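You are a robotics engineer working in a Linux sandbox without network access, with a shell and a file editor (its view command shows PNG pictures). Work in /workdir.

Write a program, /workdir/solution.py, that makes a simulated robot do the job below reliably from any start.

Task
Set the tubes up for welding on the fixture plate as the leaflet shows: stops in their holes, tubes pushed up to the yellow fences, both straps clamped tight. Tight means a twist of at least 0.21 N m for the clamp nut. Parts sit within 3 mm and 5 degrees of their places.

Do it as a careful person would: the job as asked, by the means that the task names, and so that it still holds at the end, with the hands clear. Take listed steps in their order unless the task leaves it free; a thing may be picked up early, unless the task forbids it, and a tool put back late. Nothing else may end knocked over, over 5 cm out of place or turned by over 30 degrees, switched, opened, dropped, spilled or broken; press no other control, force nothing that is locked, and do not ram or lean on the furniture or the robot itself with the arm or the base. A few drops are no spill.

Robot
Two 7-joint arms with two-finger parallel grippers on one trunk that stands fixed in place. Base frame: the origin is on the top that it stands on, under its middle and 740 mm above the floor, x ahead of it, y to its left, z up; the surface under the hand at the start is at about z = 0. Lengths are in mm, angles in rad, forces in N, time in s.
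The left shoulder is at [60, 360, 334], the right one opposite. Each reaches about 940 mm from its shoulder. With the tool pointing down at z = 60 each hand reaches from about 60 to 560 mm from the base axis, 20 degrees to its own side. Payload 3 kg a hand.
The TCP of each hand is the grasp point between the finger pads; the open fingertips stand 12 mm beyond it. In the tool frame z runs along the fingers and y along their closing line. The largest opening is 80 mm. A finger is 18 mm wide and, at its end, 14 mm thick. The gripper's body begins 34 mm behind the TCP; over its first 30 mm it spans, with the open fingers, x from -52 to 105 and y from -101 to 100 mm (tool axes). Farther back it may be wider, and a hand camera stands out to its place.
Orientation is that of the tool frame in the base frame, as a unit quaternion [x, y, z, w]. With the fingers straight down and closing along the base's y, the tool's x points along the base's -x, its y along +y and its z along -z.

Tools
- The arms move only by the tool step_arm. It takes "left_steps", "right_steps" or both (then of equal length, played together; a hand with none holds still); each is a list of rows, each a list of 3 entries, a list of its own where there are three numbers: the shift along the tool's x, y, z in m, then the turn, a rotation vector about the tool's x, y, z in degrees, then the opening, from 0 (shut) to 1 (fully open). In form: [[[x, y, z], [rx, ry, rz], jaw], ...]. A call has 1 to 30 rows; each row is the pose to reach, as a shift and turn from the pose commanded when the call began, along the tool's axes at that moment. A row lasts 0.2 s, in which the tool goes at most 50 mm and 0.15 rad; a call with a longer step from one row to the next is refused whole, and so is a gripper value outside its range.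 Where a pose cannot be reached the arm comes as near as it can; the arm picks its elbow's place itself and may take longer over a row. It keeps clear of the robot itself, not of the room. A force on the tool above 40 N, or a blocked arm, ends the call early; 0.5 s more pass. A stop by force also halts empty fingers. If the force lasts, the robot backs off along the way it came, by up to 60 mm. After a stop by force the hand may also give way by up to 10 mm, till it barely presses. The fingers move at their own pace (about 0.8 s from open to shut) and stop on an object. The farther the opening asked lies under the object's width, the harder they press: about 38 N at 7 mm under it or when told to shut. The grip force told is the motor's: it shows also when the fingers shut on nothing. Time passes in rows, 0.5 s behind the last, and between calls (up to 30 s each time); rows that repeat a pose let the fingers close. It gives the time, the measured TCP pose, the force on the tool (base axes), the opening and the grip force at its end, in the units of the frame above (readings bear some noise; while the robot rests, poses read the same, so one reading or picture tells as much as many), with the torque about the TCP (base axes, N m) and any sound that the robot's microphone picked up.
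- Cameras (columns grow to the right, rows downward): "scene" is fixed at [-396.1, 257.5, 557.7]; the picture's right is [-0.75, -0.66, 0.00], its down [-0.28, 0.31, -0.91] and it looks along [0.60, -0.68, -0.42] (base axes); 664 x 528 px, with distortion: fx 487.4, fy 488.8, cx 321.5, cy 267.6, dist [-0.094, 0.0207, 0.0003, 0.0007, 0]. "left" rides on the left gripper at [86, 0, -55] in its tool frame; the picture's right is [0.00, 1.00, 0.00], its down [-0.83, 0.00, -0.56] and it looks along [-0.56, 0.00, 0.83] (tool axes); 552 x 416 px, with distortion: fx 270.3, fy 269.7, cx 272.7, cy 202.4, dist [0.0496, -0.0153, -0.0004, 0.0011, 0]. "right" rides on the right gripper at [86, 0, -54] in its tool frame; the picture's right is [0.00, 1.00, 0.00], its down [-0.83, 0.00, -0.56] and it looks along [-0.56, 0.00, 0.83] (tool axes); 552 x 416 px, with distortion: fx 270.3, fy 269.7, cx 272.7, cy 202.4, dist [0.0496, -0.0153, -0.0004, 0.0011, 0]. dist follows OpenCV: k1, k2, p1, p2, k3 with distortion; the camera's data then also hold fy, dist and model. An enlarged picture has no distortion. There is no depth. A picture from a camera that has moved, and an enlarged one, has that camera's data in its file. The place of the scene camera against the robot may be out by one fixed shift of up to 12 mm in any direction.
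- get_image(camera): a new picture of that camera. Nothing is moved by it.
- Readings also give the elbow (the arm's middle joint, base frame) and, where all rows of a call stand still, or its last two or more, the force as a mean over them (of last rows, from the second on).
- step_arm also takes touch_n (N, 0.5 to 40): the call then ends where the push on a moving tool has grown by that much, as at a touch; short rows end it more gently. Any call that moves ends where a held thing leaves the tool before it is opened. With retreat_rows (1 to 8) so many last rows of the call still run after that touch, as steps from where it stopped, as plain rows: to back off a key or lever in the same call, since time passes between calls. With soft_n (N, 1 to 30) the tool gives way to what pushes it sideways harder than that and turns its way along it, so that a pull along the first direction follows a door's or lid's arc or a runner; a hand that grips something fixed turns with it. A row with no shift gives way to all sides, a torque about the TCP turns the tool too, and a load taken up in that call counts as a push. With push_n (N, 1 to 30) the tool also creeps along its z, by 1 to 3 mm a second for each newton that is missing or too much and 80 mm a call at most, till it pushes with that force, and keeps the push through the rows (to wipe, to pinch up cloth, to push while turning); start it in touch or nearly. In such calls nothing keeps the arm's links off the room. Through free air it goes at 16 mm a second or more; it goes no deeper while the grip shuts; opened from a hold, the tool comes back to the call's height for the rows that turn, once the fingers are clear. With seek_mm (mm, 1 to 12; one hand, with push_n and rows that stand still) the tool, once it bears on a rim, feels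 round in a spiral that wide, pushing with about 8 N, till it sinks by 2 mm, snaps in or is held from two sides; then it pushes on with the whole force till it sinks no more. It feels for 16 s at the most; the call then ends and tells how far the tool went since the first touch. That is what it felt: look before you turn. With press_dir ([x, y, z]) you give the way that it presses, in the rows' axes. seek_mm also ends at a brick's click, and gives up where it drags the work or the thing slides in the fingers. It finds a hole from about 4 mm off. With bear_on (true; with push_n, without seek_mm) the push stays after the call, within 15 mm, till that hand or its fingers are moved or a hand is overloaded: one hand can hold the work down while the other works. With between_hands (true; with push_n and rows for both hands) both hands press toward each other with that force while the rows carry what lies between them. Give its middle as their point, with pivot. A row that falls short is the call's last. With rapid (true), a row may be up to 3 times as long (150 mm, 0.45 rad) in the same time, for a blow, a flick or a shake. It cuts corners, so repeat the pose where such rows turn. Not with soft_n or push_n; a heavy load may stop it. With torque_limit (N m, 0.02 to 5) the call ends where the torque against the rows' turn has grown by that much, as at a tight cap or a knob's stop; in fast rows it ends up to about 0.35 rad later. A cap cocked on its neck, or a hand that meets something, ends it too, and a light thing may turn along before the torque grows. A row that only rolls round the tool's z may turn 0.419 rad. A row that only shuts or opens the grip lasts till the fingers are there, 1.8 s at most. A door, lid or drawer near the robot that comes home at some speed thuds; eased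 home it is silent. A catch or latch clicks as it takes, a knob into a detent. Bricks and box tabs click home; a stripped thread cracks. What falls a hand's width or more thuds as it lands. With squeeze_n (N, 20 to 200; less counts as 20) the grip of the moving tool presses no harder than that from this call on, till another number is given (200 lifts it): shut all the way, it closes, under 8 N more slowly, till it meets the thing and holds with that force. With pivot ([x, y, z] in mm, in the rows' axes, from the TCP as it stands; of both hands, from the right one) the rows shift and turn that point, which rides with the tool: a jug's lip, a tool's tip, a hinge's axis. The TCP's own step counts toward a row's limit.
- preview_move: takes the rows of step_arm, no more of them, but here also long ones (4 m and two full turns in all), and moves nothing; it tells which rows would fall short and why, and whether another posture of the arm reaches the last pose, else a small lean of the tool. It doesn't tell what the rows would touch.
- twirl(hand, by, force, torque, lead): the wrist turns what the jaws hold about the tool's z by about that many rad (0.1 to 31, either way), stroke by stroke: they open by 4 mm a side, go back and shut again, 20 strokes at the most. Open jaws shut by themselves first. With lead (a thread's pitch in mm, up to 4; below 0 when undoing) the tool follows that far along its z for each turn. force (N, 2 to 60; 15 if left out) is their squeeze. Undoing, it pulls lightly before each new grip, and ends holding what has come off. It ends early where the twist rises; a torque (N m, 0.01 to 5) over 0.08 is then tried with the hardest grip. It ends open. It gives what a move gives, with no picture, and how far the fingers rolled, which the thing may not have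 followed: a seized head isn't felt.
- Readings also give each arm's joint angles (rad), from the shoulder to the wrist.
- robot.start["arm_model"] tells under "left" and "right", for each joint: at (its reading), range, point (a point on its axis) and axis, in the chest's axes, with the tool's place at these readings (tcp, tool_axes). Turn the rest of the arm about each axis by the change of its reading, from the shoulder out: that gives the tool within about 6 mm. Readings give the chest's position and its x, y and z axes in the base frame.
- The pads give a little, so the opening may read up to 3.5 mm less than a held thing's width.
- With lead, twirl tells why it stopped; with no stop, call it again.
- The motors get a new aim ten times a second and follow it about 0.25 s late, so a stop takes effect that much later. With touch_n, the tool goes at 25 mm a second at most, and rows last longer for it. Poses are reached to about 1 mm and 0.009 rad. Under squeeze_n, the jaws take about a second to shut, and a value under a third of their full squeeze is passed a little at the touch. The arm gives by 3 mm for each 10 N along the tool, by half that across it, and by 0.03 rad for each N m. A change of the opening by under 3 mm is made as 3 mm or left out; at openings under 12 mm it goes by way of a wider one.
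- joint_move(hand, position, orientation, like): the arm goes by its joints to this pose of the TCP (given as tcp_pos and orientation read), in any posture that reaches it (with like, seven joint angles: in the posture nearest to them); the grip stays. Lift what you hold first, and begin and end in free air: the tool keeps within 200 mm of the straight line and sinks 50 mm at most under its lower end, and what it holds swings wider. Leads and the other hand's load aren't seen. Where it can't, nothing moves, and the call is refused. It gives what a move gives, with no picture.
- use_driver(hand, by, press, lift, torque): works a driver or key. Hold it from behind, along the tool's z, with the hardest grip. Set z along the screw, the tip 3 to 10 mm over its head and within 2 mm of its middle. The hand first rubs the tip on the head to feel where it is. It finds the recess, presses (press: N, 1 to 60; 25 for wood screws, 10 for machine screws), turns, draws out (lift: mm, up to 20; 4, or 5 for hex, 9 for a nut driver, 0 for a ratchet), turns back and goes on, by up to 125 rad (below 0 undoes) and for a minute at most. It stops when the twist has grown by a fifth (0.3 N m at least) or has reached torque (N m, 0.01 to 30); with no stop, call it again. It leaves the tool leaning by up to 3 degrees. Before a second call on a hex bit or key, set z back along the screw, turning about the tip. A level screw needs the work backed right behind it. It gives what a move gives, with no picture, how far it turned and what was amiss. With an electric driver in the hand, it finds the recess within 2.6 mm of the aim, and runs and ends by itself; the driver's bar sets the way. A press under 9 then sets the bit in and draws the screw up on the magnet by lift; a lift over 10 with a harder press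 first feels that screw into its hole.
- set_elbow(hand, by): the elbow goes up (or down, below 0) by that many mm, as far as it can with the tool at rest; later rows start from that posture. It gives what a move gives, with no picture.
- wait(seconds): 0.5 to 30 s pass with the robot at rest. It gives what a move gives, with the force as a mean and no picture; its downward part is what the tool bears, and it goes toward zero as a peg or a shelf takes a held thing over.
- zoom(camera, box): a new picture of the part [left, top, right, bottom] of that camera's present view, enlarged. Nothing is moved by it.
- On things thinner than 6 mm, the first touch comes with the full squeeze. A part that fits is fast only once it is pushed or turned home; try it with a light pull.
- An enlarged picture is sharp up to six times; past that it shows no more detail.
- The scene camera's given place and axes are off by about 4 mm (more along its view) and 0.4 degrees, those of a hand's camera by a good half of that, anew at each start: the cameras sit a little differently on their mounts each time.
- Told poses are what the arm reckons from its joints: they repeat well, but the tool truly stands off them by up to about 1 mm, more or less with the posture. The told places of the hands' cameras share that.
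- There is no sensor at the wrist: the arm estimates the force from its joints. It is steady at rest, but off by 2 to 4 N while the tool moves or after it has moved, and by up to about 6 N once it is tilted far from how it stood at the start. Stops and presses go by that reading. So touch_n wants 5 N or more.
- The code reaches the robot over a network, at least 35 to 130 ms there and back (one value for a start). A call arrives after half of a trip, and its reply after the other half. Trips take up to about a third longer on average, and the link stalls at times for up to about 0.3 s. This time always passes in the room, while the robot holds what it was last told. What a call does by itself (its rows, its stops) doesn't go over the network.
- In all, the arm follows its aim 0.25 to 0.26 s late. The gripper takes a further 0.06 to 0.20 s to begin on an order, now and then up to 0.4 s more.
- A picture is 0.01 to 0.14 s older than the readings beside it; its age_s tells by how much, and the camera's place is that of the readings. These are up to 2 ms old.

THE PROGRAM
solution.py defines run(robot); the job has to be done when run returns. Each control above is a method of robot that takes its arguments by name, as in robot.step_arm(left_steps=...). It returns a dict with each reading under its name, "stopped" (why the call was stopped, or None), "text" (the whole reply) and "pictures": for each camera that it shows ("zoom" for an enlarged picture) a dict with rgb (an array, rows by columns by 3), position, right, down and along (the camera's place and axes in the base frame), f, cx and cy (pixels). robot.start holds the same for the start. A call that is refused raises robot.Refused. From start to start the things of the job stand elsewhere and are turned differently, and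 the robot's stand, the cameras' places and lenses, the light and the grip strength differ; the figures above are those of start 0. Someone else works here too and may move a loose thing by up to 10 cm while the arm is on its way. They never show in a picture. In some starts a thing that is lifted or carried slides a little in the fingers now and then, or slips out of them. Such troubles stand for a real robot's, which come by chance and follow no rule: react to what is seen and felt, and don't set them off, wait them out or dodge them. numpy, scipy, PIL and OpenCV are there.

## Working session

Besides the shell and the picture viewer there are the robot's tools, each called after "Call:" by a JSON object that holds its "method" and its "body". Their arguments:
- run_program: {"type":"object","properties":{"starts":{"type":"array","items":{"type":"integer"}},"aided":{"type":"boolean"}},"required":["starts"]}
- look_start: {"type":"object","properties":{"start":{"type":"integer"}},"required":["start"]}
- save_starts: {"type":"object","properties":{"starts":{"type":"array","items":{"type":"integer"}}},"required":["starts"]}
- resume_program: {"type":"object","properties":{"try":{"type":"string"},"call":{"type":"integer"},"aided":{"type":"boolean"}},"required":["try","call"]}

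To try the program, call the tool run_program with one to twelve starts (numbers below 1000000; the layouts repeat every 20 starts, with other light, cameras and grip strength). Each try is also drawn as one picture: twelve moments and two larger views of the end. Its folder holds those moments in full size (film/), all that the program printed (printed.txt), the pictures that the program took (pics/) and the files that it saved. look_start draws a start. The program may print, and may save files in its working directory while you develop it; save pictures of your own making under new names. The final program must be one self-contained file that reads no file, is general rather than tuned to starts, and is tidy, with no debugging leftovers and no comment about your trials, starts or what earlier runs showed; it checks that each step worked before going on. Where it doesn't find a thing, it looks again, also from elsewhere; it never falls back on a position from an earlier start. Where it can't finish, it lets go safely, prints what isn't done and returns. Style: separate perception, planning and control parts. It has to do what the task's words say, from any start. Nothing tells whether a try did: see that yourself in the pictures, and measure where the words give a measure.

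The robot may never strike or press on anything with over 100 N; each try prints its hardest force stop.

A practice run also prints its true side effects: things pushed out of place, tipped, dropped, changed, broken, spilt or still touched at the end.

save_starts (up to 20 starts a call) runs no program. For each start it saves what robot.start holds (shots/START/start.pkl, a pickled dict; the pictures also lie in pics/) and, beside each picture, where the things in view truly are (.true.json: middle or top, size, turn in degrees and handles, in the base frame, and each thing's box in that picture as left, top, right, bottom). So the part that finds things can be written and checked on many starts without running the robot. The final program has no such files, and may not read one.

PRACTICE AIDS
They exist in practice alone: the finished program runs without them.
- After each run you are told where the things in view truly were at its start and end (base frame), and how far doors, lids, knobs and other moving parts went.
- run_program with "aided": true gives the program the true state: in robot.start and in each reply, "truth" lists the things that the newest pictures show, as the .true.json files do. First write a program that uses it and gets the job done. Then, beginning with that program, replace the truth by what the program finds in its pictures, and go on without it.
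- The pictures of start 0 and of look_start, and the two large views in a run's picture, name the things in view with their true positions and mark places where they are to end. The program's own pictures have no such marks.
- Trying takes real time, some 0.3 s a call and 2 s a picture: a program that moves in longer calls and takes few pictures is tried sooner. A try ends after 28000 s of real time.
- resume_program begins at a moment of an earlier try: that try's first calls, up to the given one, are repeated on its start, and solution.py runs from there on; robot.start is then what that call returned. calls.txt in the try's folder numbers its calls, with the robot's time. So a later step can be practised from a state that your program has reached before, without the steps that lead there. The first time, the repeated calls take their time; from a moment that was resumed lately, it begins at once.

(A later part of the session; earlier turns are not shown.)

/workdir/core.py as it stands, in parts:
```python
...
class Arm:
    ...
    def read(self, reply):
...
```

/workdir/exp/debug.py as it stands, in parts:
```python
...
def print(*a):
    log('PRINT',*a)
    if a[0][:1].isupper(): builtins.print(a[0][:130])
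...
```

```bash
cd /workdir && cat src/30_views.py
```

```text
# ======================================================================================
# Perception: pictures and the outlines in them
# ======================================================================================

TUBE_CORNER = 0.6        # by which the rounding takes a tube's bright top in
TUBE_SHEEN = 1.5         # by which the light makes that top look narrower or wider
SOFT_OUTLINE = 0.7       # over which the sheen on a stop blurs its outline
UNSEEN_ENDS = 0.6        # what the ends of a bar count for where they are not in view
GLARE = 0.8              # the contrast at which brightness tells an edge better than colour
FINGER_HULLS = [box_surface((-11, 11), (-1.5, 16), (-8, 14), 30),
                np.vstack([box_surface((-11, 11), (4, 16), (-6, 10), 30),
                           box_surface((-13, 13), (8, 30), (-36, -20), 30)])]


def log_chroma(rgb):
    level = np.log(rgb + 4.0)
    return np.stack([level[..., 0] - level[..., 1], level[..., 2] - level[..., 1]], -1)


def wood_chroma(picture):
    """The bench's colour under the present light, against which other colours are told."""
    chroma = log_chroma(cv2.GaussianBlur(picture["rgb"].astype(np.float32), (0, 0), 1.5))
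    chroma = chroma.reshape(-1, 2)
    warmth = chroma[:, 0] - chroma[:, 1]
    middle = np.median(chroma[warmth > np.percentile(warmth, 70)], 0)
    for _ in range(5):
        middle = np.median(chroma[np.linalg.norm(chroma - middle, axis=1) < 0.12], 0)
    return middle


def ramp(value, low, high):
    return np.clip((value - low) / (high - low), 0, 1).astype(np.float32)


class Calibration:
    """How the camera truly sits on the hand, and by how much the joints' readings are off."""

    def __init__(self, mount=(0.0,) * 6, offsets=(0.0,) * 7):
        self.mount, self.offsets = np.array(mount), np.array(offsets)

    def corrected(self, told, readings):
        """The true pose of something on the hand, from the one that the arm reckons."""
        return Postures(readings + self.offsets).tool() @ Postures(readings).tool().inverse() @ told

    def camera(self, view):
        return self.corrected(view.told, view.readings).nudged(self.mount)


class View:
    """A picture of the hand camera, with the camera's pose and maps of its colours."""

    def __init__(self, picture, tool, readings, opening, wood, calibration):
        axes = np.c_[picture["right"], picture["down"], picture["along"]]
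        self.told = Pose(picture["position"], Rotation.from_matrix(axes).as_matrix())
        self.tool, self.readings = tool, readings
        self.camera = calibration.camera(self)
        self.focal = np.array([picture["f"], picture.get("fy", picture["f"])])
        self.centre = np.array([picture["cx"], picture["cy"]])
        self.distortion = np.array(picture.get("dist", np.zeros(5)), float)
        self.rgb = cv2.GaussianBlur(picture["rgb"].astype(np.float32), (0, 0), 0.8)
        self.light = cv2.GaussianBlur((picture["rgb"] / np.float32(255)) ** 2.2, (0, 0), 0.8)
        self.chroma = (log_chroma(self.rgb) - wood).astype(np.float32)
        red, blue = np.moveaxis(self.chroma, -1, 0)
        self.colours = {
            "blue": ramp(blue - red, 0.68, 0.95),
            "red": ramp(red, 0.3, 0.5),
            "brass": ramp(-blue, 0.14, 0.28) * ramp(-abs(red), -0.35, -0.25),
            "steel": ramp(blue - red, 0.2, 0.34) * ramp(red - blue, -0.9, -0.7),
            "wood": ramp(-abs(blue + 0.03), -0.2, -0.13) * ramp(-abs(red), -0.16, -0.09)}
        self.open = self.beside_fingers(opening)

    def beside_fingers(self, opening):
        mask = np.zeros(self.rgb.shape[:2], np.uint8)
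        mask[2:-2, 2:-2] = 1
        for hull, side in itertools.product(FINGER_HULLS, (1, -1)):
            corners = self.project(self.tool((hull + (0, opening / 2, 0)) * (1, side, 1)))
            cv2.fillConvexPoly(mask, cv2.convexHull(corners.round().astype(np.int32)), 0)
        return mask.astype(np.float32)

    @property
    def eye(self):
        return self.camera.p

    def project(self, points):
        local = (points - self.eye) @ self.camera.R
        xy = local[..., :2] / np.maximum(local[..., 2:], 0.05 * np.abs(local).sum(-1)[..., None])
        x, y = np.moveaxis(np.clip(xy, -1.3, 1.3), -1, 0)
        k1, k2, p1, p2, _ = self.distortion
        r2 = x * x + y * y
        bend = np.stack([2 * p1 * x * y + p2 * (r2 + 2 * x * x),
                         2 * p2 * x * y + p1 * (r2 + 2 * y * y)], -1)
        return (xy * (1 + k1 * r2 + k2 * r2 * r2)[..., None] + bend) * self.focal + self.centre

    def rays(self, pixels):
        """Directions through the pixels, in the camera's own axes."""
        xy = ((np.asarray(pixels, float) - self.centre) / self.focal).reshape(-1, 1, 2)
        xy = cv2.undistortPoints(xy, np.eye(3), self.distortion).reshape(-1, 2)
        return np.c_[xy, np.ones(len(xy))]

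    def sample(self, points, *images):
        """The images' values at a two-dimensional array of points; zero outside the picture."""
        pixels = self.project(points).astype(np.float32)
        return [cv2.remap(image, pixels, None, cv2.INTER_LINEAR) for image in images]

    def pixel_size(self, points):
        return np.linalg.norm(points - self.eye, axis=-1) / self.focal[0]

    def sees(self, points, solids):
        """Which points are in the picture, with neither fingers nor solids before them."""
        seen = self.sample(points[None], self.open)[0][0] > 0.99
        back = self.eye - points[seen]
        seen[seen] = free_run(points[seen], unit(back), solids) > np.linalg.norm(back, axis=1)
        return seen

    def clear_of(self, solids, floor=0.0):
        """The mask of the picture where it looks past fingers and solids down to a level."""
        rows, columns = self.open.shape
        pixels = np.stack(np.meshgrid(np.arange(1.5, columns, 4), np.arange(1.5, rows, 4)), -1)
        ways = unit(self.rays(pixels.reshape(-1, 2))) @ self.camera.R.T
        run = np.minimum(free_run(self.eye[None], ways, solids), 5000)
        clear = (self.eye[2] + run * ways[:, 2] < floor + 0.5).reshape(pixels.shape[:2])
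        clear = cv2.resize(clear.astype(np.float32), (columns, rows))
        return cv2.erode((clear > 0.9) * self.open, np.ones((3, 3)))


def on_level(camera, rays, z):
    """Where the rays of a camera meet the level z."""
    rays = rays @ camera.R.T
    return camera.p + rays * ((z - camera.p[2]) / rays[:, 2:])


def free_run(starts, directions, solids):
    """How far each ray runs before it meets one of the solids."""
    run = np.full(len(directions), np.inf)
    for solid in solids:
        half = np.array(solid.half)
        start, way = (starts - solid.pose.p) @ solid.pose.R, directions @ solid.pose.R + 1e-9
        a, b = (-half - start) / way, (half - start) / way
        enter, leave = np.maximum(np.minimum(a, b).max(1), 0.5), np.maximum(a, b).min(1)
        if solid.rounding:
            flat = (way[:, :2] ** 2).sum(1)
            nearest = np.clip(-(start[:, :2] * way[:, :2]).sum(1) / flat, enter, leave)
            miss = np.linalg.norm(start[:, :2] + nearest[:, None] * way[:, :2], axis=1)
            leave = np.where(miss < half[0], leave, -1)
        run = np.where(enter < leave, np.minimum(run, enter), run)
    return run


@dataclass
class Edges:
    """Points on edges, with the direction across each edge as the eye sees it."""
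    points: np.ndarray
    across: np.ndarray       # away from the thing
    outer: np.ndarray        # whether the background lies beyond the edge

    def __getitem__(self, chosen):
        return Edges(self.points[chosen], self.across[chosen], self.outer[chosen])

    @staticmethod
    def joined(pieces):
        return Edges(*(np.concatenate([getattr(piece, name) for piece in pieces])
                       for name in ("points", "across", "outer")))


def edge_piece(frame, eye, points, along, away, outer):
    """Edge points given in a frame, from the direction along the edge and one away from it."""
    across = unit(np.cross(along, points - frame.inverse()(eye)))
    across = across * np.sign((across * away).sum(-1, keepdims=True) + 1e-9)
    return Edges(frame(points), across @ frame.R.T, np.broadcast_to(outer, len(points)))


def circle(count):
    angles = np.arange(count) * 2 * np.pi / count
    return np.c_[np.cos(angles), np.sin(angles), np.zeros(count)]


def turned_edges(frame, eye, profile):
    """The outline of a convex turned shape and the rim of its top; profile lists (r, z) upward."""
    local, radial, pieces = frame.inverse()(eye), circle(28), []
    slopes = [(0, -1)] + [(b[1] - a[1], a[0] - b[0]) for a, b in zip(profile, profile[1:])] + [(0, 1)]
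    normals = [unit(r * radial + z * UP) for r, z in slopes]
    for k, (radius, z) in enumerate(profile):
        points = radius * radial + z * UP
        below, above = (((local - points) * n).sum(1) > 0 for n in normals[k:k + 2])
        outer = below != above
        away = np.where(outer[:, None], normals[k] + normals[k + 1], radial)
        piece = edge_piece(frame, eye, points, np.cross(UP, radial), away, outer)
        pieces.append(piece[outer | (above & (k == len(profile) - 1))])
    (radius, low), (_, high) = profile[:2]
    if np.hypot(*local[:2]) > radius:
        spread = np.arccos(radius / np.hypot(*local[:2]))
        for angle in np.arctan2(local[1], local[0]) + np.array([spread, -spread]):
            away = rot_z(angle)[:, 0]
            line = radius * away + np.outer(np.arange(low + 1.5, high - 1, 3), UP)
            pieces.append(edge_piece(frame, eye, line, UP, away, True))
    return Edges.joined(pieces)


def bar_edges(solid, eye):
    """The outline of a box."""
    half, local, axes, pieces = np.array(solid.half), solid.pose.inverse()(eye), np.eye(3), []
    for k, a, b in itertools.product(range(3), (1, -1), (1, -1)):
        i, j = (k + 1) % 3, (k + 2) % 3
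        if (a * local[i] > half[i]) != (b * local[j] > half[j]):
            away = a * axes[i] + b * axes[j]
            spots = np.linspace(-1, 1, (int(half[0] / 3), 7, 3)[k]) * (half[k] - 2)
            pieces.append(edge_piece(solid.pose, eye, away * half + np.outer(spots, axes[k]),
                                     axes[k], away, True))
    return Edges.joined(pieces)


def top_edges(solid, eye):
    """The edges of a tube's top; its sides mirror the bench and cannot be told from it."""
    (length, width, height), (x, y, _), pieces = solid.half, np.eye(3), []
    for side in (1, -1):
        line = np.outer(np.linspace(4 - length, length - 4, int(length / 3)), x)
        corner = (0, side * (width - TUBE_CORNER), height - TUBE_CORNER)
        pieces.append(edge_piece(solid.pose, eye, line + corner, x, side * y, True))
        line = np.outer(np.linspace(4 - width, width - 4, 7), y)
        pieces.append(edge_piece(solid.pose, eye, line + (side * length, 0, height), y, side * x,
                                 side * solid.pose.inverse()(eye)[0] < length))
    return Edges.joined(pieces)


def bore_edges(frame, eye, radius, count=16):
    """The rim of a hole round the frame's origin."""
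    radial = circle(count)
    return edge_piece(frame, eye, radius * radial, np.cross(UP, radial), -radial, False)


def part_edges(part, eye):
    kind, solids = part.kind, part.solids
    if kind is STOP:
        pieces = []
        for profile, other in zip(STOP_PROFILES, solids[::-1]):
            piece = turned_edges(part.pose, eye, profile)
            beyond = piece.points + 1.5 * piece.across
            way = unit(eye - beyond)
            hidden = np.isfinite(free_run(beyond - 60 * way, way, [other]))
            pieces.append(piece[~hidden | (~piece.outer & (other is solids[1]))])
    elif kind is NUT:
        pieces = [turned_edges(part.pose, eye, NUT_PROFILE)]
    else:
        pieces = [(bar_edges if kind is STRAP else top_edges)(solids[0], eye)]
    if kind.bore and part.is_upright:
        pieces.append(bore_edges(part.pose @ Pose(kind.half[2] * UP), eye, kind.bore / 2))
    return Edges.joined(pieces)


def find_edges(view, edges, colour, reach):
    """How far across from each expected edge the picture has one, and whether it has one."""
    pixel = np.maximum(view.pixel_size(edges.points), SOFT_OUTLINE * (colour == "blue"))
    count = int(np.clip(2 * reach / np.median(pixel), 5, 60))
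    steps = np.arange(-count - 4, count + 5) / 2
    line = edges.points[:, None] + (pixel[:, None] * steps)[..., None] * edges.across[:, None]
    light, chroma, inside, free = view.sample(line, view.light, view.chroma,
                                              view.colours[colour or "steel"], view.open)
    slope = np.linalg.norm(light[:, 5:-3] - light[:, 3:-5], axis=-1)
    contrast = slope / (light[:, 4:-4].mean(-1) + 0.02)
    fitting = in_view = (free[:, :-8] > 0.99) & (free[:, 8:] > 0.99)
    if colour:
        ends = 1 - (0.6 if colour == "steel" else 0.9) * inside[:, 8:] * edges.outer[:, None]
        fitting = fitting * inside[:, :-8] * ends
    if colour not in (None, "steel"):
        change = np.linalg.norm(chroma[:, 5:-3] - chroma[:, 3:-5], axis=-1)
        glaring = (contrast * inside[:, :-8]).max(1) > np.maximum(GLARE, 6 * change.max(1))
        fitting[glaring] = (in_view * inside[:, :-8])[glaring]
        by_colour = edges.outer & ~glaring
        slope[by_colour], contrast[by_colour] = change[by_colour], 2 * change[by_colour]
    peak = np.zeros(slope.shape, bool)
    peak[:, 1:-1] = (slope[:, 1:-1] >= slope[:, :-2]) & (slope[:, 1:-1] >= slope[:, 2:])
    strength = np.minimum(contrast, 0.7) * fitting * peak
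    best = (strength * np.exp(-(steps[4:-4] * 2 / count) ** 2)).argmax(1).clip(1, 2 * count - 1)
    rows = np.arange(len(best))
    before, at, after = (slope[rows, best + d] for d in (-1, 0, 1))
    between_samples = np.clip((before - after) / (2 * (before - 2 * at + after) - 1e-9), -0.5, 0.5)
    return (best - count + between_samples) / 2 * pixel, strength[rows, best] > 0.055


@dataclass
class Fit:
    part: Part
    match: float             # the share of the outline in view that the pictures bear out
    seen: float              # the share of the outline that is in view, in the best picture
    ends: float = UNSEEN_ENDS    # as match, for the edges that fix a bar along its length


def fit_part(part, views, solids, freedom, reach, axes=None):
    """Moves a part till its outline matches the views.

    freedom holds standard deviations for shifts and turns along the axes given.
    """
    axes, freedom = np.eye(3) if axes is None else axes, np.array(freedom, float)
    pose, moved = part.pose, np.zeros(6)
    solids = [s for s in solids if s.distance(pose.p) < 350]
    for share in (1, 1, 0.6, 0.35, 0.2, 0):
        rows, gaps, found, sizes, outer, seen = [], [], [], [], [], 0.0
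        for view in views:
            edges = part_edges(Part(part.kind, pose), view.eye)
            pixel = view.pixel_size(edges.points)[:, None]
            visible = view.sees(edges.points + 2 * pixel * edges.across + 0.5 * UP, solids)
            visible &= view.sees(edges.points - 2 * pixel * edges.across, [])
            seen = max(seen, visible[edges.outer].mean())
            if visible.sum() >= 4:
                edges = edges[visible]
                gap, is_there = find_edges(view, edges, part.kind.colour, reach * share)
                rows.append(np.c_[edges.across @ axes,
                                  np.cross(edges.points - pose.p, edges.across) @ axes])
                gaps, found = gaps + [gap], found + [is_there]
                sizes, outer = sizes + [pixel[visible, 0]], outer + [edges.outer]
        if not rows:
            return Fit(part, 0.0, seen)
        rows, gaps, found, sizes, outer = map(np.concatenate, (rows, gaps, found, sizes, outer))
        noise, step = 0.25 + 0.6 * sizes, np.zeros(6)
        for narrowing in (1, 0.4, 0.2):
            width = noise + narrowing * reach * share + TUBE_SHEEN * (part.kind.colour == "steel")
            weight = found / noise ** 2 / (1 + ((gaps - rows @ step) / width) ** 2) ** 2 / 4
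            stiffness = rows.T @ (weight[:, None] * rows) + np.diag(1 / freedom ** 2)
            step = np.linalg.solve(stiffness, rows.T @ (weight * gaps) - moved / freedom ** 2)
        moved += step
        pose = Pose(pose.p + axes @ step[:3],
                    Rotation.from_rotvec(axes @ step[3:]).as_matrix() @ pose.R)
    close = found & (np.abs(gaps - rows @ step) < np.maximum(2.2 * noise, 1.1))
    fit = Fit(Part(part.kind, pose, part.seat), close[outer].mean() if outer.any() else 0.0, seen)
    lengthwise = rows[:, :3] @ axes.T @ pose.R[:, 0]
    ends = [close[end].mean() for end in (lengthwise > 0.3, lengthwise < -0.3) if end.sum() > 3]
    if ends and not part.kind.is_round and (part.seat is None or part.kind is LONG_TUBE):
        fit.ends = (np.mean(ends) + min(ends)) / 2
        fit.match = min(fit.match, 0.3 + fit.ends)
    return fit


def fit_lengthwise(part, *arguments):
    """As fit_part; a bar whose sides are found, but not its ends, is tried further along."""
    fit = fit_part(part, *arguments)
    if fit.ends < 0.55 and fit.match >= 0.3 + fit.ends:
        for along in (10, -10, 20, -20, 31, -31, 42, -42):
            other = fit_part(replace(fit.part, pose=fit.part.pose @ Pose((along, 0, 0))), *arguments)
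            if other.ends > 0.7 and other.match > fit.match + 0.1:
                return other
    return fit
```

```bash
cd /workdir && cat src/35_survey.py
```

```text
# ======================================================================================
# Perception: the plate, the bench and the parts on it
# ======================================================================================

HOLE_RADIUS = 8.0
BLOCK_HOLES = np.array([(x, y, 0.0) for x in (-25, 25) for y in (-50, 0, 50)])
CELL = 2.0
MAP_X, MAP_Y = np.arange(-100, 900, CELL), np.arange(-1200, 400, CELL)
TALLEST = 280.0          # that a thing on the bench is taken to be
WORK_WIDTH = 500.0       # of the job's share of the bench, left of the plate
WALL_GAP = 4.0           # behind the bench's edge
REAR = -220.0            # the room behind this x is not looked at, and not entered
ON_A_LEVEL = (20, 20, 1e-3, 1e-4, 1e-4, 0.3)
COCKED_STOP = Pose((6, 0, 5.5), rot_y(0.36))     # stuck half way out of its hole


def dark_spots(view):
    """Where the picture has holes, at the level of the plate."""
    grey = view.rgb.mean(2)
    dark = (grey < 0.6 * cv2.medianBlur(grey.astype(np.uint8), 31)) & (view.open > 0)
    _, _, stats, centres = cv2.connectedComponentsWithStats(dark.astype(np.uint8))
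    places = on_level(view.camera, view.rays(centres), PLATE_HEIGHT)
    width, height, area = (stats[:, 2:] * view.pixel_size(places)[:, None] ** np.array([1, 1, 2])).T
    return places[(area > 80) & (area < 480) & (np.maximum(width, height) < 30)]


def match_holes(spots, pattern, least):
    """The pose at which most holes of a pattern lie on spots, or None."""
    best, most = None, least - 1
    apart = np.linalg.norm(spots[:, None] - spots[None], axis=-1)
    for i, j in zip(*np.nonzero(np.abs(apart - HOLE_PITCH) < 4)):
        turn = rot_z(np.arctan2(*(spots[j] - spots[i])[1::-1]))
        turned = pattern @ turn.T
        holes = spots[i] - turned[:, None] + turned[None]
        gaps = np.linalg.norm(holes[:, :, None] - spots, axis=-1)
        counts = (gaps.min(2) < 8).sum(1)
        if counts.max() > most:
            most, gaps = counts.max(), gaps[counts.argmax()]
            near = gaps.min(1) < 8
            best = rigid_fit(pattern[near], spots[gaps.argmin(1)[near]])
    return best


def rigid_fit(model, measured):
    """The level pose that brings model points closest to measured ones."""
    a, b = model - model.mean(0), measured - measured.mean(0)
    turn = rot_z(np.arctan2(np.cross(a, b)[:, 2].sum(), (a * b)[:, :2].sum()))
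    return Pose(measured.mean(0) - turn @ model.mean(0), turn)


def find_plate(views):
    for view in views:
        plate = match_holes(dark_spots(view), HOLES, 19)
        if plate is not None:
            return plate
    return None


def find_block(views, plate):
    for view in views:
        spots = dark_spots(view)
        middle = match_holes(spots[fixture_solids(plate)[0].distance(spots) > 15], BLOCK_HOLES, 6)
        if middle is not None:
            return block_solid(Pose(middle.p * (1, 1, 0), middle.R))
    return None


def measure_holes(view, plate, solids, reach, least=22):
    """The holes that show at least so many of 24 points of their rim.

    Returns their places on the plate and in the room.
    """
    known, measured = [], []
    for hole in HOLES:
        frame = plate @ Pose(hole)
        visible = view.sees(frame(circle(24) * (HOLE_RADIUS + 2) + UP), solids)
        if visible.sum() < least:
            continue
        for search in (reach, reach / 2, 1.0):
            edges = bore_edges(frame, view.eye, HOLE_RADIUS, 24)
            gaps, found = find_edges(view, edges, None, search)
            found &= visible
            rows = np.c_[edges.across[:, :2], (edges.across * unit(edges.points - frame.p)).sum(1)]
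            answer = np.linalg.lstsq(rows[found], gaps[found], rcond=None)[0]
            frame = frame.shifted((*answer[:2], 0))
        scatter = (rows @ answer - gaps)[found] / view.pixel_size(frame.p)
        if found.sum() >= least and abs(answer[2]) < 1.0 and scatter.std() < 0.45:
            known.append(hole)
            measured.append(frame.p)
    return np.reshape(known, (-1, 3)), np.reshape(measured, (-1, 3))


def calibrate(views, plate):
    """Fits the calibration and the plate's pose to the holes seen from several sides."""
    spread = np.repeat([2.5, 0.005, 0.002, 50, 0.3, 0.1], [3, 3, 7, 2, 1, 1])

    def unpacked(x):
        mount, offsets, shift, turn = np.split(x * spread, [6, 13, 16])
        return Calibration(mount, offsets), plate.shifted(shift) @ Pose(R=rot_z(turn[0]))

    def errors(x):
        calibration, placed = unpacked(x)
        out = [x]
        for view, known, rays in sights:
            gaps = on_level(calibration.camera(view), rays, placed.p[2]) - placed(known)
            gaps = gaps[:, :2] / (0.15 + view.eye[2] / 1500)
            out += [3 * gaps.mean(0), (gaps - gaps.mean(0)).ravel()]
        return np.concatenate(out)

    placed = plate
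    for reach in (5.0, 5.0, 3.0):
        sights = []
        for view in views:
            known, measured = measure_holes(view, placed, fixture_solids(placed), reach)
            if len(known) >= 4:
                sights.append((view, known, view.rays(view.project(measured))))
        if len(sights) < 3:
            raise Trouble("the plate's holes are not seen clearly")
        calibration, placed = unpacked(least_squares(errors, np.zeros(len(spread))).x)
        for view in views:
            view.camera = calibration.camera(view)
    return calibration, placed


def map_points(z):
    return np.stack(np.broadcast_arrays(MAP_X[:, None], MAP_Y[None], float(z)), -1)


def disc(diameter):
    return cv2.getStructuringElement(cv2.MORPH_ELLIPSE, (int(diameter) | 1,) * 2)


def bare_wood(view):
    """Where the picture shows wood, without the specks that the leaflet's prints give."""
    return cv2.morphologyEx(view.colours["wood"], cv2.MORPH_OPEN, disc(7)) * view.open


def wood_map(views):
    """Where any view shows the bench top, and where any view reaches."""
    points = map_points(0)
    return np.max([view.sample(points, bare_wood(view), view.open) for view in views], 0) > 0.5


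def off_the_plate(view, plate):
    """Where the picture has steel that is brighter than the plate."""
    grey = view.rgb.mean(2)
    level, free = view.sample(plate(HOLES + (0, 25, 0))[None], grey, view.open)
    level = np.percentile(level[free > 0.99], 40) if (free > 0.99).any() else 255.0
    return view.colours["steel"] * ramp(grey / (level + 1), 1.2, 1.5)


def colour_map(views, masks, layers, z):
    """How far the views agree that the level z has a colour; one half where none tells."""
    points, total, weight = map_points(z), 0.5e-4, 1e-4
    for view, mask, layer in zip(views, masks, layers):
        value, free = view.sample(points, layer, mask)
        share = free * (0.1 + unit(view.eye - points)[..., 2] ** 4)
        total, weight = total + share * value, weight + share
    return (total / weight).astype(np.float32)


def footprint(solids, z, margin):
    """The map of where the solids come within the margin at the level z."""
    points, covered = map_points(z), np.zeros((len(MAP_X), len(MAP_Y)), bool)
    for solid in solids:
        low, high = solid.bounds()
        near = np.ix_((MAP_X > low[0] - margin) & (MAP_X < high[0] + margin),
                      (MAP_Y > low[1] - margin) & (MAP_Y < high[1] + margin))
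        covered[near] |= solid.distance(points[near]) < margin
    return covered


def blobs(mask, thinnest):
    """The patches of a map that are at least that thick, each as its points."""
    count, labels = cv2.connectedComponents(
        cv2.morphologyEx(mask.astype(np.uint8), cv2.MORPH_OPEN, disc(thinnest / CELL)))
    points = map_points(0)
    return [points[labels == k] for k in range(1, count)]


def find_bench(views):
    """The limits in x and y of the bench top that has been seen."""
    top = np.vstack([b for b in blobs(wood_map(views)[0], 14) if len(b) > 2500])
    limits = np.array([np.sort(top[:, k])[[60, -60]] for k in (0, 1)])
    for axis, side, outward in ((0, 1, 1), (1, 0, -1)):
        line = np.zeros((200, 3))
        line[:, axis], line[:, 1 - axis] = limits[axis, side], np.linspace(*limits[1 - axis], 200)
        limits[axis, side] += outward * wood_edge(views, line, outward * np.eye(3)[axis])
    return limits


def wood_edge(views, line, outward):
    """How far outward of a line the wood ends; nothing where no view shows its end."""
    steps, ends = np.arange(-12, 12, 0.5) + 0.25, []
    for view in views:
        wood, free = view.sample(line[:, None] + steps[:, None] * outward,
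                                 view.colours["wood"], view.open)
        clean = (free.min(1) > 0.99) & (wood[:, :8].min(1) > 0.9) & (wood[:, -8:].max(1) < 0.1)
        clean &= unit(view.eye - line)[:, 2] > 0.8
        ends += list(wood[clean].sum(1) / 2 - 12)
    return np.median(ends) if len(ends) > 10 else -WALL_GAP


def wall_solids(bench):
    back, right = bench[0][1] + WALL_GAP, bench[1][0] - WALL_GAP
    return [block((-2000, 2000), (right - 500, right), (0, 2000)),
            block((back, back + 500), (-2000, 2000), (0, 2000)),
            block((REAR - 500, REAR), (-2000, 2000), (0, 2000))]


def on_bench(bench, margin):
    (near, back), (right, left) = bench
    return np.outer((MAP_X > near + margin) & (MAP_X < back - margin),
                    (MAP_Y > right + margin) & (MAP_Y < left - margin))


def find_leaflets(views, bench, known):
    """Leaflets hide wide patches of the bench, with a straight front edge of bright paper."""
    wood, reached = wood_map(views)
    hidden = reached & ~wood & on_bench(bench, 6) & ~footprint(known, 5, 8)
    solids = []
    for patch in blobs(hidden, 70):
        ys = np.unique(patch[:, 1])
        front = np.array([patch[patch[:, 1] == y, 0].min() for y in ys]) - CELL / 2
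        straight = np.abs(front - np.median(front)) < 25
        for tolerance in (8, 3, 3):
            if straight.sum() >= 25:
                line = np.polyfit(ys[straight], front[straight], 1)
                straight = np.abs(np.polyval(line, ys) - front) < tolerance
        if straight.sum() >= 25:
            foot = Pose((line[1], 0, 0), rot_z(-np.arctan(line[0])))
            local = foot.inverse()(patch)
            across = local[local[:, 0] < 50, 1]
            foot, width = foot @ Pose((0, (across.min() + across.max()) / 2, 0)), np.ptp(across) + 4
            if looks_like_paper(views, foot, width):
                solids += leaflet_solids(foot, width)
    return solids


def looks_like_paper(views, foot, width):
    sheet = foot @ Pose(R=rot_y(LEAFLET_LEAN))
    points = sheet(box_surface((0, 0), (-width / 2, width / 2), (5, 100), 8))[None]
    bright = []
    for view in views:
        rgb, neutral, free = view.sample(points, view.rgb, view.colours["steel"], view.open)
        level = np.median(view.rgb[view.colours["wood"] > 0.9])
        bright += list(((rgb.mean(-1) > level) & (neutral > 0.5))[free > 0.99])
    return len(bright) > 0 and np.mean(bright) > 0.3


def find_clutter(views, bench, known):
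    """Boxes round whatever else stands on the bench, as high as its outlines allow."""
    solids, woods = [], [bare_wood(view) for view in views]

    def filled(points):
        strange, wood = np.moveaxis([view.sample(points, layer, wood) for view, layer, wood
                                     in zip(views, unexplained, woods)], 1, 0) > 0.5
        return (strange.sum(0) >= 2) & ~wood.any(0)

    for z in (10, 40, 115):
        unexplained = [(1 - v.colours["wood"]) * v.clear_of(known + solids) for v in views]
        free = on_bench(bench, 6) & ~footprint(known, 3, 10)
        for patch in blobs(filled(map_points(z)) & free, 16):
            centre, size, degrees = cv2.minAreaRect(patch[:, :2].astype(np.float32))
            top = z + 4
            while top < TALLEST and filled(patch[None, ::3][:, :30000] + top * UP).mean() > 0.8:
                top += 4
            solids.append(Solid(Pose((*centre, top / 2), rot_z(np.radians(degrees))),
                                (size[0] / 2 + 5, size[1] / 2 + 5, top / 2)))
    return solids


def rounded(values, radius):
    kernel = disc(2 * radius / CELL).astype(np.float32)
    return cv2.filter2D(values, -1, kernel / kernel.sum())


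def likeness(values, kind):
    """For each cell, how well a part of the kind would explain the map there, and its yaw."""
    length, width = kind.size[:2]
    if kind.is_round:
        inside, around = rounded(values, width / 2 - 2), rounded(values, width / 2 + 10)
        return 1.2 * inside - 0.5 * around, np.zeros(values.shape)
    best, yaws = np.zeros(values.shape, np.float32), np.zeros(values.shape)
    reach = int(length / 2 + 16) // int(CELL)
    grid = CELL * np.stack(np.mgrid[-reach:reach + 1, -reach:reach + 1], -1)
    for yaw in np.arange(0, np.pi, 12 / length):
        along, across = np.moveaxis(np.abs(grid @ rot_z(yaw)[:2, :2]) - kind.half[:2], -1, 0)
        zones = [(along < -2) & (across < -2), (along < 0) & (abs(across - 6) < 3),
                 (across < -2) & (abs(along - 7) < 4)]
        kernel = sum(weight * zone / zone.sum() for weight, zone in zip((1, -0.5, -0.5), zones))
        score = cv2.filter2D(values, -1, kernel.astype(np.float32))
        yaws[score > best], best = yaw, np.maximum(score, best)
    return best, yaws


def guesses(values, kind, floor, least):
    """Poses at which the map suggests a part, the likeliest first."""
    score, yaws = likeness(values, kind)
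    peaks = np.argwhere((score > least) & (score >= cv2.dilate(score, disc(9))))
    return [Pose((MAP_X[i], MAP_Y[j], floor + resting_height(kind)), rot_z(yaws[i, j]))
            for i, j in sorted(peaks, key=lambda cell: -score[tuple(cell)])[:40]]


def overlap(a, b):
    """Whether two parts would take up the same room."""
    def reaches_into(part, other):
        length, width, _ = half = part.kind.half
        core = part.pose(np.outer(np.linspace(-1, 1, 25), (length - width, 0, 0)))
        return any(solid.distance(core).min() < 0.5 * half.min() for solid in other.solids)
    return reaches_into(a, b) or reaches_into(b, a)


def best_views(part, views, solids):
    """The three views that show most of a part, from as high above as may be."""
    points = part.balls[::7, :3] + (part.kind.half[2] + 15) * UP
    return sorted(views, key=lambda view: -unit(view.eye - part.pose.p)[2]
                  - 2 * view.sees(points, solids).mean())[:3]


def fit_aslant(part, views, solids, rises):
    """Fits a part that may sit higher than it should, with one end raised by each of the rises."""
    kind = part.kind
    freedom = (20, 20, 4, 1e-4, 1e-4 if kind.is_round else 0.08, 0.3)
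    poses = [part.pose @ Pose((0, 0, abs(rise) / 2), rot_y(np.arcsin(rise / kind.size[0])))
             for rise in rises]
    return [fit_lengthwise(Part(kind, pose, part.seat), views, solids, freedom, 6.0, part.pose.R)
            for pose in poses]


def is_propped(part, solids):
    """Whether the higher half of a part rests on one of the solids."""
    higher = unit(part.pose.R[:, 0] * part.pose.R[2, 0] + 1e-9)
    points = part.balls[(part.balls[:, :3] - part.pose.p) @ higher > -5, :3]
    return abs(min(solid.distance(points).min() for solid in solids)) < 6


def other_rests(part):
    """The ways in which a part may lie on a level after it has been dropped."""
    if part.kind is STOP:
        axes = [np.eye(3), rot_y(np.pi)] + [lying_axes(k * np.pi / 4) for k in range(8)]
    else:
        rolls = (0, np.pi / 2) if part.kind is STRAP else ()
        axes = [rot_z(part.pose.yaw) @ turn_about(0, roll) for roll in rolls]
    return map(part.turned, axes)


def strayed(tube):
    """Places that a long tube on the plate may have been pushed to, the nearest first."""
    ways = sorted(itertools.product((0, 9, -9, 18, -18, 28, -28), (0, 11, -11, 22, -22)),
                  key=lambda way: np.abs(way).sum())
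    return [replace(tube, pose=tube.pose @ Pose((0, across, 0), rot_z(swing / tube.kind.half[0])))
            for across, swing in ways[1:]]


def settle(part, views, solids, reach=6.0):
    """Fits a part as it is taken to lie; one that fits poorly is tried in other ways."""
    near = best_views(part, views, solids)
    fits = [fit_lengthwise(part, near, solids, ON_A_LEVEL, reach)]
    for other in strayed(part) if part.seat and part.kind is LONG_TUBE else ():
        if fits[-1].match > 0.78:
            break
        fit = fit_lengthwise(other, near, solids, ON_A_LEVEL, reach)
        fits += [fit] if fit.seen > 0.4 else []
    if part.seat is None and fits[0].match < 0.85:
        fits += [fit_part(other, near, solids, ON_A_LEVEL, 8.0) for other in other_rests(fits[0].part)]
        if len(near) > 1 and not part.kind.is_round and part.is_upright:
            level = part.turned(rot_z(part.pose.yaw))
            fits += [replace(fit, match=fit.match - 0.1)
                     for fit in fit_aslant(level, near, solids, (12, -12, 25, -25, 45, -45))
                     if is_propped(fit.part, solids)]
    return max(fits, key=lambda fit: fit.match + 0.08 * fit.part.pose.R[2, 2])


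def unseated(part, views, scene):
    """The fit of a part that close views show to be raised out of its seat, or None."""
    solids = scene.solids(part)
    level, = fit_aslant(part, views, solids, [0])
    if part.kind is STOP:
        lead, raised = 0.22, [fit_part(replace(part, pose=part.pose @ turn @ COCKED_STOP), views,
                                       solids, (5, 5, 4, 0.1, 0.1, 1e-4), 6.0)
                              for turn in STOP.turns[::4]]
    else:
        lead, raised = 0.1, fit_aslant(part, views, solids, (12, -12, 25, -25))
    fit = max([level] + raised, key=lambda fit: fit.match + lead * (fit is level))
    rise = (scene.plate @ part.seat).inverse()(fit.part.ends)[:, 2].max()
    aside = np.hypot(*scene.off_seat(fit.part, part.seat)[:2])
    is_out = rise > 7 or (part.kind is STOP and max(rise, aside) > 2.5)
    return fit if is_out and fit.match > 0.65 and fit.seen > 0.5 else None


def suggested_parts(views, scene, fixed, found, kinds, heights, least):
    """Parts that the colours suggest at some heights above the bench, beside those found."""
    plate_top = footprint(fixture_solids(scene.plate)[:1], 10, 0.1)
    for height in heights:
        floor, on_plate = scene.floor + height, height > 0
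        masks = [view.clear_of(fixed, floor) for view in views]
        for kind in kinds:
            layers = [off_the_plate(view, scene.plate) if on_plate and kind.colour == "steel"
                      else view.colours[kind.colour] for view in views]
            values = colour_map(views, masks, layers, floor + (20 if kind is STOP else kind.size[2] - 1))
            values *= on_bench(scene.bench, -2) & (MAP_Y < scene.plate.p[1] + WORK_WIDTH)
            if not on_plate or kind.is_round:
                values *= plate_top == on_plate
            values *= ~footprint(fixed + [s for p in found for s in p.solids], floor + 8, 1)
            for pose in guesses(values, kind, floor, least):
                if not on_plate or scene.is_on_plate(Part(kind, pose)):
                    yield Part(kind, pose)


def find_parts(views, scene):
    """The loose parts that the views show, at their last known places or elsewhere.

    Where some are missing, fainter hints are followed too, also on top of the set-up.
    """
    found, matches, seated = [], [], [part for part in scene.parts if part.seat is not None]
    fixed = scene.furniture + ROBOT_BASES + [s for part in seated for s in part.solids]

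    def missing():
        return [kind for kind in KINDS if sum(p.kind is kind for p in found + seated) < kind.count]

    def consider(part):
        is_known = part in scene.parts
        if not any(overlap(part, other) for other in found + seated if other.kind is part.kind):
            fit = settle(part, views, fixed + [s for other in found for s in other.solids])
            if (fit.match > (0.45 if is_known and part.kind.is_round else 0.65)
                    and fit.seen > (0.15 if is_known else 0.4)
                    and not any(overlap(fit.part, other) for other in found + seated)):
                found.append(fit.part)
                matches.append(fit.match)

    levels = (0, PLATE_HEIGHT, PLATE_HEIGHT + LONG_TUBE.size[2])
    for part in itertools.chain(scene.loose(),
                                suggested_parts(views, scene, fixed, found, KINDS, levels[:2], 0.6)):
        consider(part)
    for kind in missing():
        for part in suggested_parts(views, scene, fixed, found, [kind], levels, 0.38):
            if kind in missing():
                consider(part)
    ranked = seated + [found[k] for k in np.argsort(matches)[::-1]]
    return [part for kind in KINDS for part in [p for p in ranked if p.kind is kind][:kind.count]
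            if part.seat is None]


def plate_shift(view, scene):
    """By how much the plate's holes lie off their known places, as this posture has it."""
    known, measured = measure_holes(view, scene.plate, scene.solids(), 2.5, 15)
    return np.median(measured - scene.plate(known), 0) if len(known) else np.zeros(3)


def fit_held(part, views):
    """Fits a part between the jaws, where it may have sunk, and a bar may have sagged.

    One picture tells its distance poorly, so unless it has clearly slid, the part is taken
    to sit as it was gripped.
    """
    closing = views[0].tool.R[:, 1]
    across = unit(np.cross(closing, UP))
    axes = np.c_[across, closing, np.cross(across, closing)]
    firm = fit_lengthwise(part, views, [], (0.6, 0.5, 1.2, 0.008, 0.01, 0.008), 6.0, axes)
    freedom = (0.6, 0.5, 4, 0.008, 0.01 if part.kind.is_round else 0.1, 0.008)
    slid = max((fit_part(Part(part.kind, part.pose.shifted(-drop * UP)), views, [], freedom, 6.0, axes)
                for drop in (0, 8)), key=lambda fit: fit.match)
    return slid if slid.match > firm.match + 0.3 else firm


def find_bare_bench(views, scene):
    """Points on a grid round which the bench top, or a loose part that lay on it, was seen."""
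    lain_on = footprint([s for part in scene.loose() for s in part.solids], 8, 10)
    top = (wood_map(views)[0] | lain_on) & (MAP_Y < scene.plate.p[1] + WORK_WIDTH - 150)
    top = cv2.erode(top.astype(np.uint8), disc(60 / CELL)) > 0
    return map_points(0)[::12, ::12][top[::12, ::12]]
```

```bash
cd /workdir && cat > tools/lint.py <<'EOF'
import ast,re,collections
s=open('/workdir/core.py').read(); t=ast.parse(s)
words=collections.Counter(re.findall(r'[A-Za-z_]\w*',re.sub(r'""".*?"""|#[^\n]*','',s,flags=re.S)))
for n in ast.walk(t):
    names=[]
    if isinstance(n,(ast.FunctionDef,ast.ClassDef)): names=[n.name]
    elif isinstance(n,ast.Name) and isinstance(n.ctx,ast.Store): names=[n.id]
    elif isinstance(n,ast.Attribute) and isinstance(n.ctx,ast.Store):
        if len(re.findall(r'\.'+n.attr+r'\b',s))<2: print('attr unused',n.attr)
    elif isinstance(n,(ast.Import,ast.ImportFrom)): names=[a.asname or a.name for a in n.names]
    for x in names:
        if words[x]<2 and not x.startswith('_'): print('unused',x,n.lineno)
for f in ast.walk(t):
    if isinstance(f,ast.FunctionDef):
        loads={n.id for n in ast.walk(f) if isinstance(n,ast.Name) and isinstance(n.ctx,ast.Load)}
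        for x in {a.arg for a in f.args.args}|{n.id for n in ast.walk(f) if isinstance(n,ast.Name) and isinstance(n.ctx,ast.Store)}:
            if x not in loads and x not in('_','self'): print('local unused',f.name,x)
L=[(i+1,len(l)) for i,l in enumerate(s.split('\n')) if len(l)>100]; print(len(L),'long lines; max',max([l for _,l in L],default=0))
EOF
python3 tools/lint.py
```

```text
unused re 7
unused FINGER_HALF_WIDTH 384
attr unused force
attr unused torque
local unused push_back kind
local unused tighten kind
43 long lines; max 113
```

```bash
cd /workdir && awk 'length>100 {print FILENAME":"FNR": "$0}' src/*.py; grep -ln "re\.\(sub\|findall\|search\|match\)" tools/*.py exp/*.py
```

```text
src/20_things.py:208:         return along, across, 0.0 if part.kind.is_round else abs(wrap(part.pose.yaw - place.yaw, np.pi))
src/25_arm_model.py:100:         rates = np.concatenate([np.cross(axes, np.stack([self.p - hub for hub in hubs], 1)), axes], 2)
src/30_views.py:182:     slopes = [(0, -1)] + [(b[1] - a[1], a[0] - b[0]) for a, b in zip(profile, profile[1:])] + [(0, 1)]
src/30_views.py:340:             other = fit_part(replace(fit.part, pose=fit.part.pose @ Pose((along, 0, 0))), *arguments)
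src/35_survey.py:368:         fits += [fit_part(other, near, solids, ON_A_LEVEL, 8.0) for other in other_rests(fits[0].part)]
src/35_survey.py:403:             values = colour_map(views, masks, layers, floor + (20 if kind is STOP else kind.size[2] - 1))
src/35_survey.py:436:                                 suggested_parts(views, scene, fixed, found, KINDS, levels[:2], 0.6)):
src/35_survey.py:464:     slid = max((fit_part(Part(part.kind, part.pose.shifted(-drop * UP)), views, [], freedom, 6.0, axes)
src/50_handling.py:13: RIGHTING = ((-36, -5), (-33, -7), (-40, -5), (56, 5), (53, 7), (61, 5))    # slant, offset of the pads
src/50_handling.py:109:             grips.append(Grip(pad_pose((0, 0, rise), 0, np.radians(degrees)), cost + abs(degrees) / 25))
src/50_handling.py:113:                 (90, -90, 70, -70, 110, -110, 135), ((3, 0), (3, -4), (7, 0)) if roughly else [(3, 0)]):
src/50_handling.py:117:         for yaw, aside, degrees in itertools.product((0, np.pi), (0, 4, -4), (0, 30)) if roughly else ():
src/50_handling.py:121:         for gap, pitch in itertools.product((2, 4), np.radians((0, 18, -18, 35, 50) if roughly else [0])):
src/50_handling.py:250:         options = [(Pose(part.pose.p, rot_z(angle) @ part.pose.R) @ turn @ grip, 5 * abs(angle), None)
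src/50_handling.py:251:                    for angle in ((0.2, -0.2, 0.4, -0.4) if askew else [0]) for turn in part.kind.turns]
src/50_handling.py:260:         return self.station(options, span(part.kind, grip), self.scene.solids(part), load, 30.0, worst)
src/50_handling.py:289:                 spans = [np.ptp(roll_range(q, station.opening, self.scene.furniture)) for q in joints]
src/50_handling.py:327:                 way = [lifted[0], start.shifted(up * UP), start, end, end.shifted(up * UP), lifted[1]]
src/50_handling.py:343:         """The fingers push a bar along its axis 0 or 1, at the earliest of the spots on its face."""
src/50_handling.py:362:                                       [o[:2] for o in options if o[2] == gap], opening) for gap in (9, 4))
src/50_handling.py:372:         pushes = [(0, 66), (20, 66), (-20, 66), (0, 36)] if gaps.min() > 0.2 * np.ptp(gaps) + 0.2 else []
src/50_handling.py:381:                 return Stroke(tube, stroke.station, pushed(tube, stroke.target, None if opening else spot))
src/50_handling.py:389:             beside = hand_clearance([t.shifted(4.5 * UP) for t in tools], part.kind.width + PLAYS[1], solids)
src/50_handling.py:410:                                                 np.pi / 2, pitch), abs(pitch) * 3 + x / 15 + abs(y) / 2)
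src/50_handling.py:424:         """A stroke with the low end of a held tube, for a round part that the hand cannot get at."""
src/50_handling.py:433:                 axes = tool_axes(np.arctan2(face[1], face[0]) - side * np.pi / 2, np.radians(degrees))
src/50_handling.py:439:                     options.append((tool, abs(overlap - 8) / 3 + abs(skew) / 12 + abs(degrees) / 10 + (gap < 8)))
src/50_handling.py:440:             stroke = self.stroking(part, part.pose.shifted(way * (length + 8)), options, LONG_TUBE.width, load)
src/50_handling.py:467:                 options.append((stroke.station.cost - min(room, 20) / 5, Stroke(strap, stroke.station, fallen)))
src/50_handling.py:493:         grips = [pad_pose((aside, 0, 7), 0, np.radians(degrees)) for degrees, aside in RIGHTING[::3]]
src/50_handling.py:495:                   for pose, cost in self.free_places(part, 4) for heading in np.arange(8) * np.pi / 4]
src/50_handling.py:510:         transfer = first(self.transfer([part], places, True, askew) for askew in sorted({False, is_lying})
src/50_handling.py:517:         removals = [removed for count in range(4) for removed in itertools.combinations(near[:3], count)]
src/62_hand.py:78:         """Puts a pin into its hole; if it lands on the rim, it is lifted and tried a little aside."""
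src/62_hand.py:164:         turned = self.roll(centre, min(on - back, 3.0), 0.12, THREAD_LEAD, torque_limit=BINDING_TWIST)
src/62_hand.py:200:         turned = hand.roll(self.centre, self.span, pace, THREAD_LEAD * (self.height > 0.3), **options)
src/62_hand.py:220:         """Brisk strokes, in which the pads rattle over the knurls; a weak grip needs more of them."""
src/70_lookout.py:131:                  for view in self.view(scene.plate((-50, y, 25)), 230, yaw + np.array([0, 30, -30, 180]),
src/70_lookout.py:136:             fit = part.seat and part.kind is not NUT and len(views) > 1 and unseated(part, views, scene)
src/70_lookout.py:153:         if fit.match < (0.25 if part.seat else 0.45 if part.kind is STOP else 0.6) or fit.seen < 0.15:
src/70_lookout.py:173:                           along + np.array([90, -90, 60, -60, 120, -120, 0, 180]), (26, 14, 34), solids)
src/80_job.py:20:             ("push_home", SHORT_TUBE, SHORT_TUBE_SEATS[0]), ("push_home", LONG_TUBE, NEAR_TUBE_SEAT),
src/80_job.py:256:             if kind is STOP and tube in scene.movable() and np.linalg.norm(tube.seat.p - seat.p) < 30:
tools/cv.py
tools/lint.py
tools/tp.py
exp/debug.py
exp/nut.py
exp/nut2.py
```

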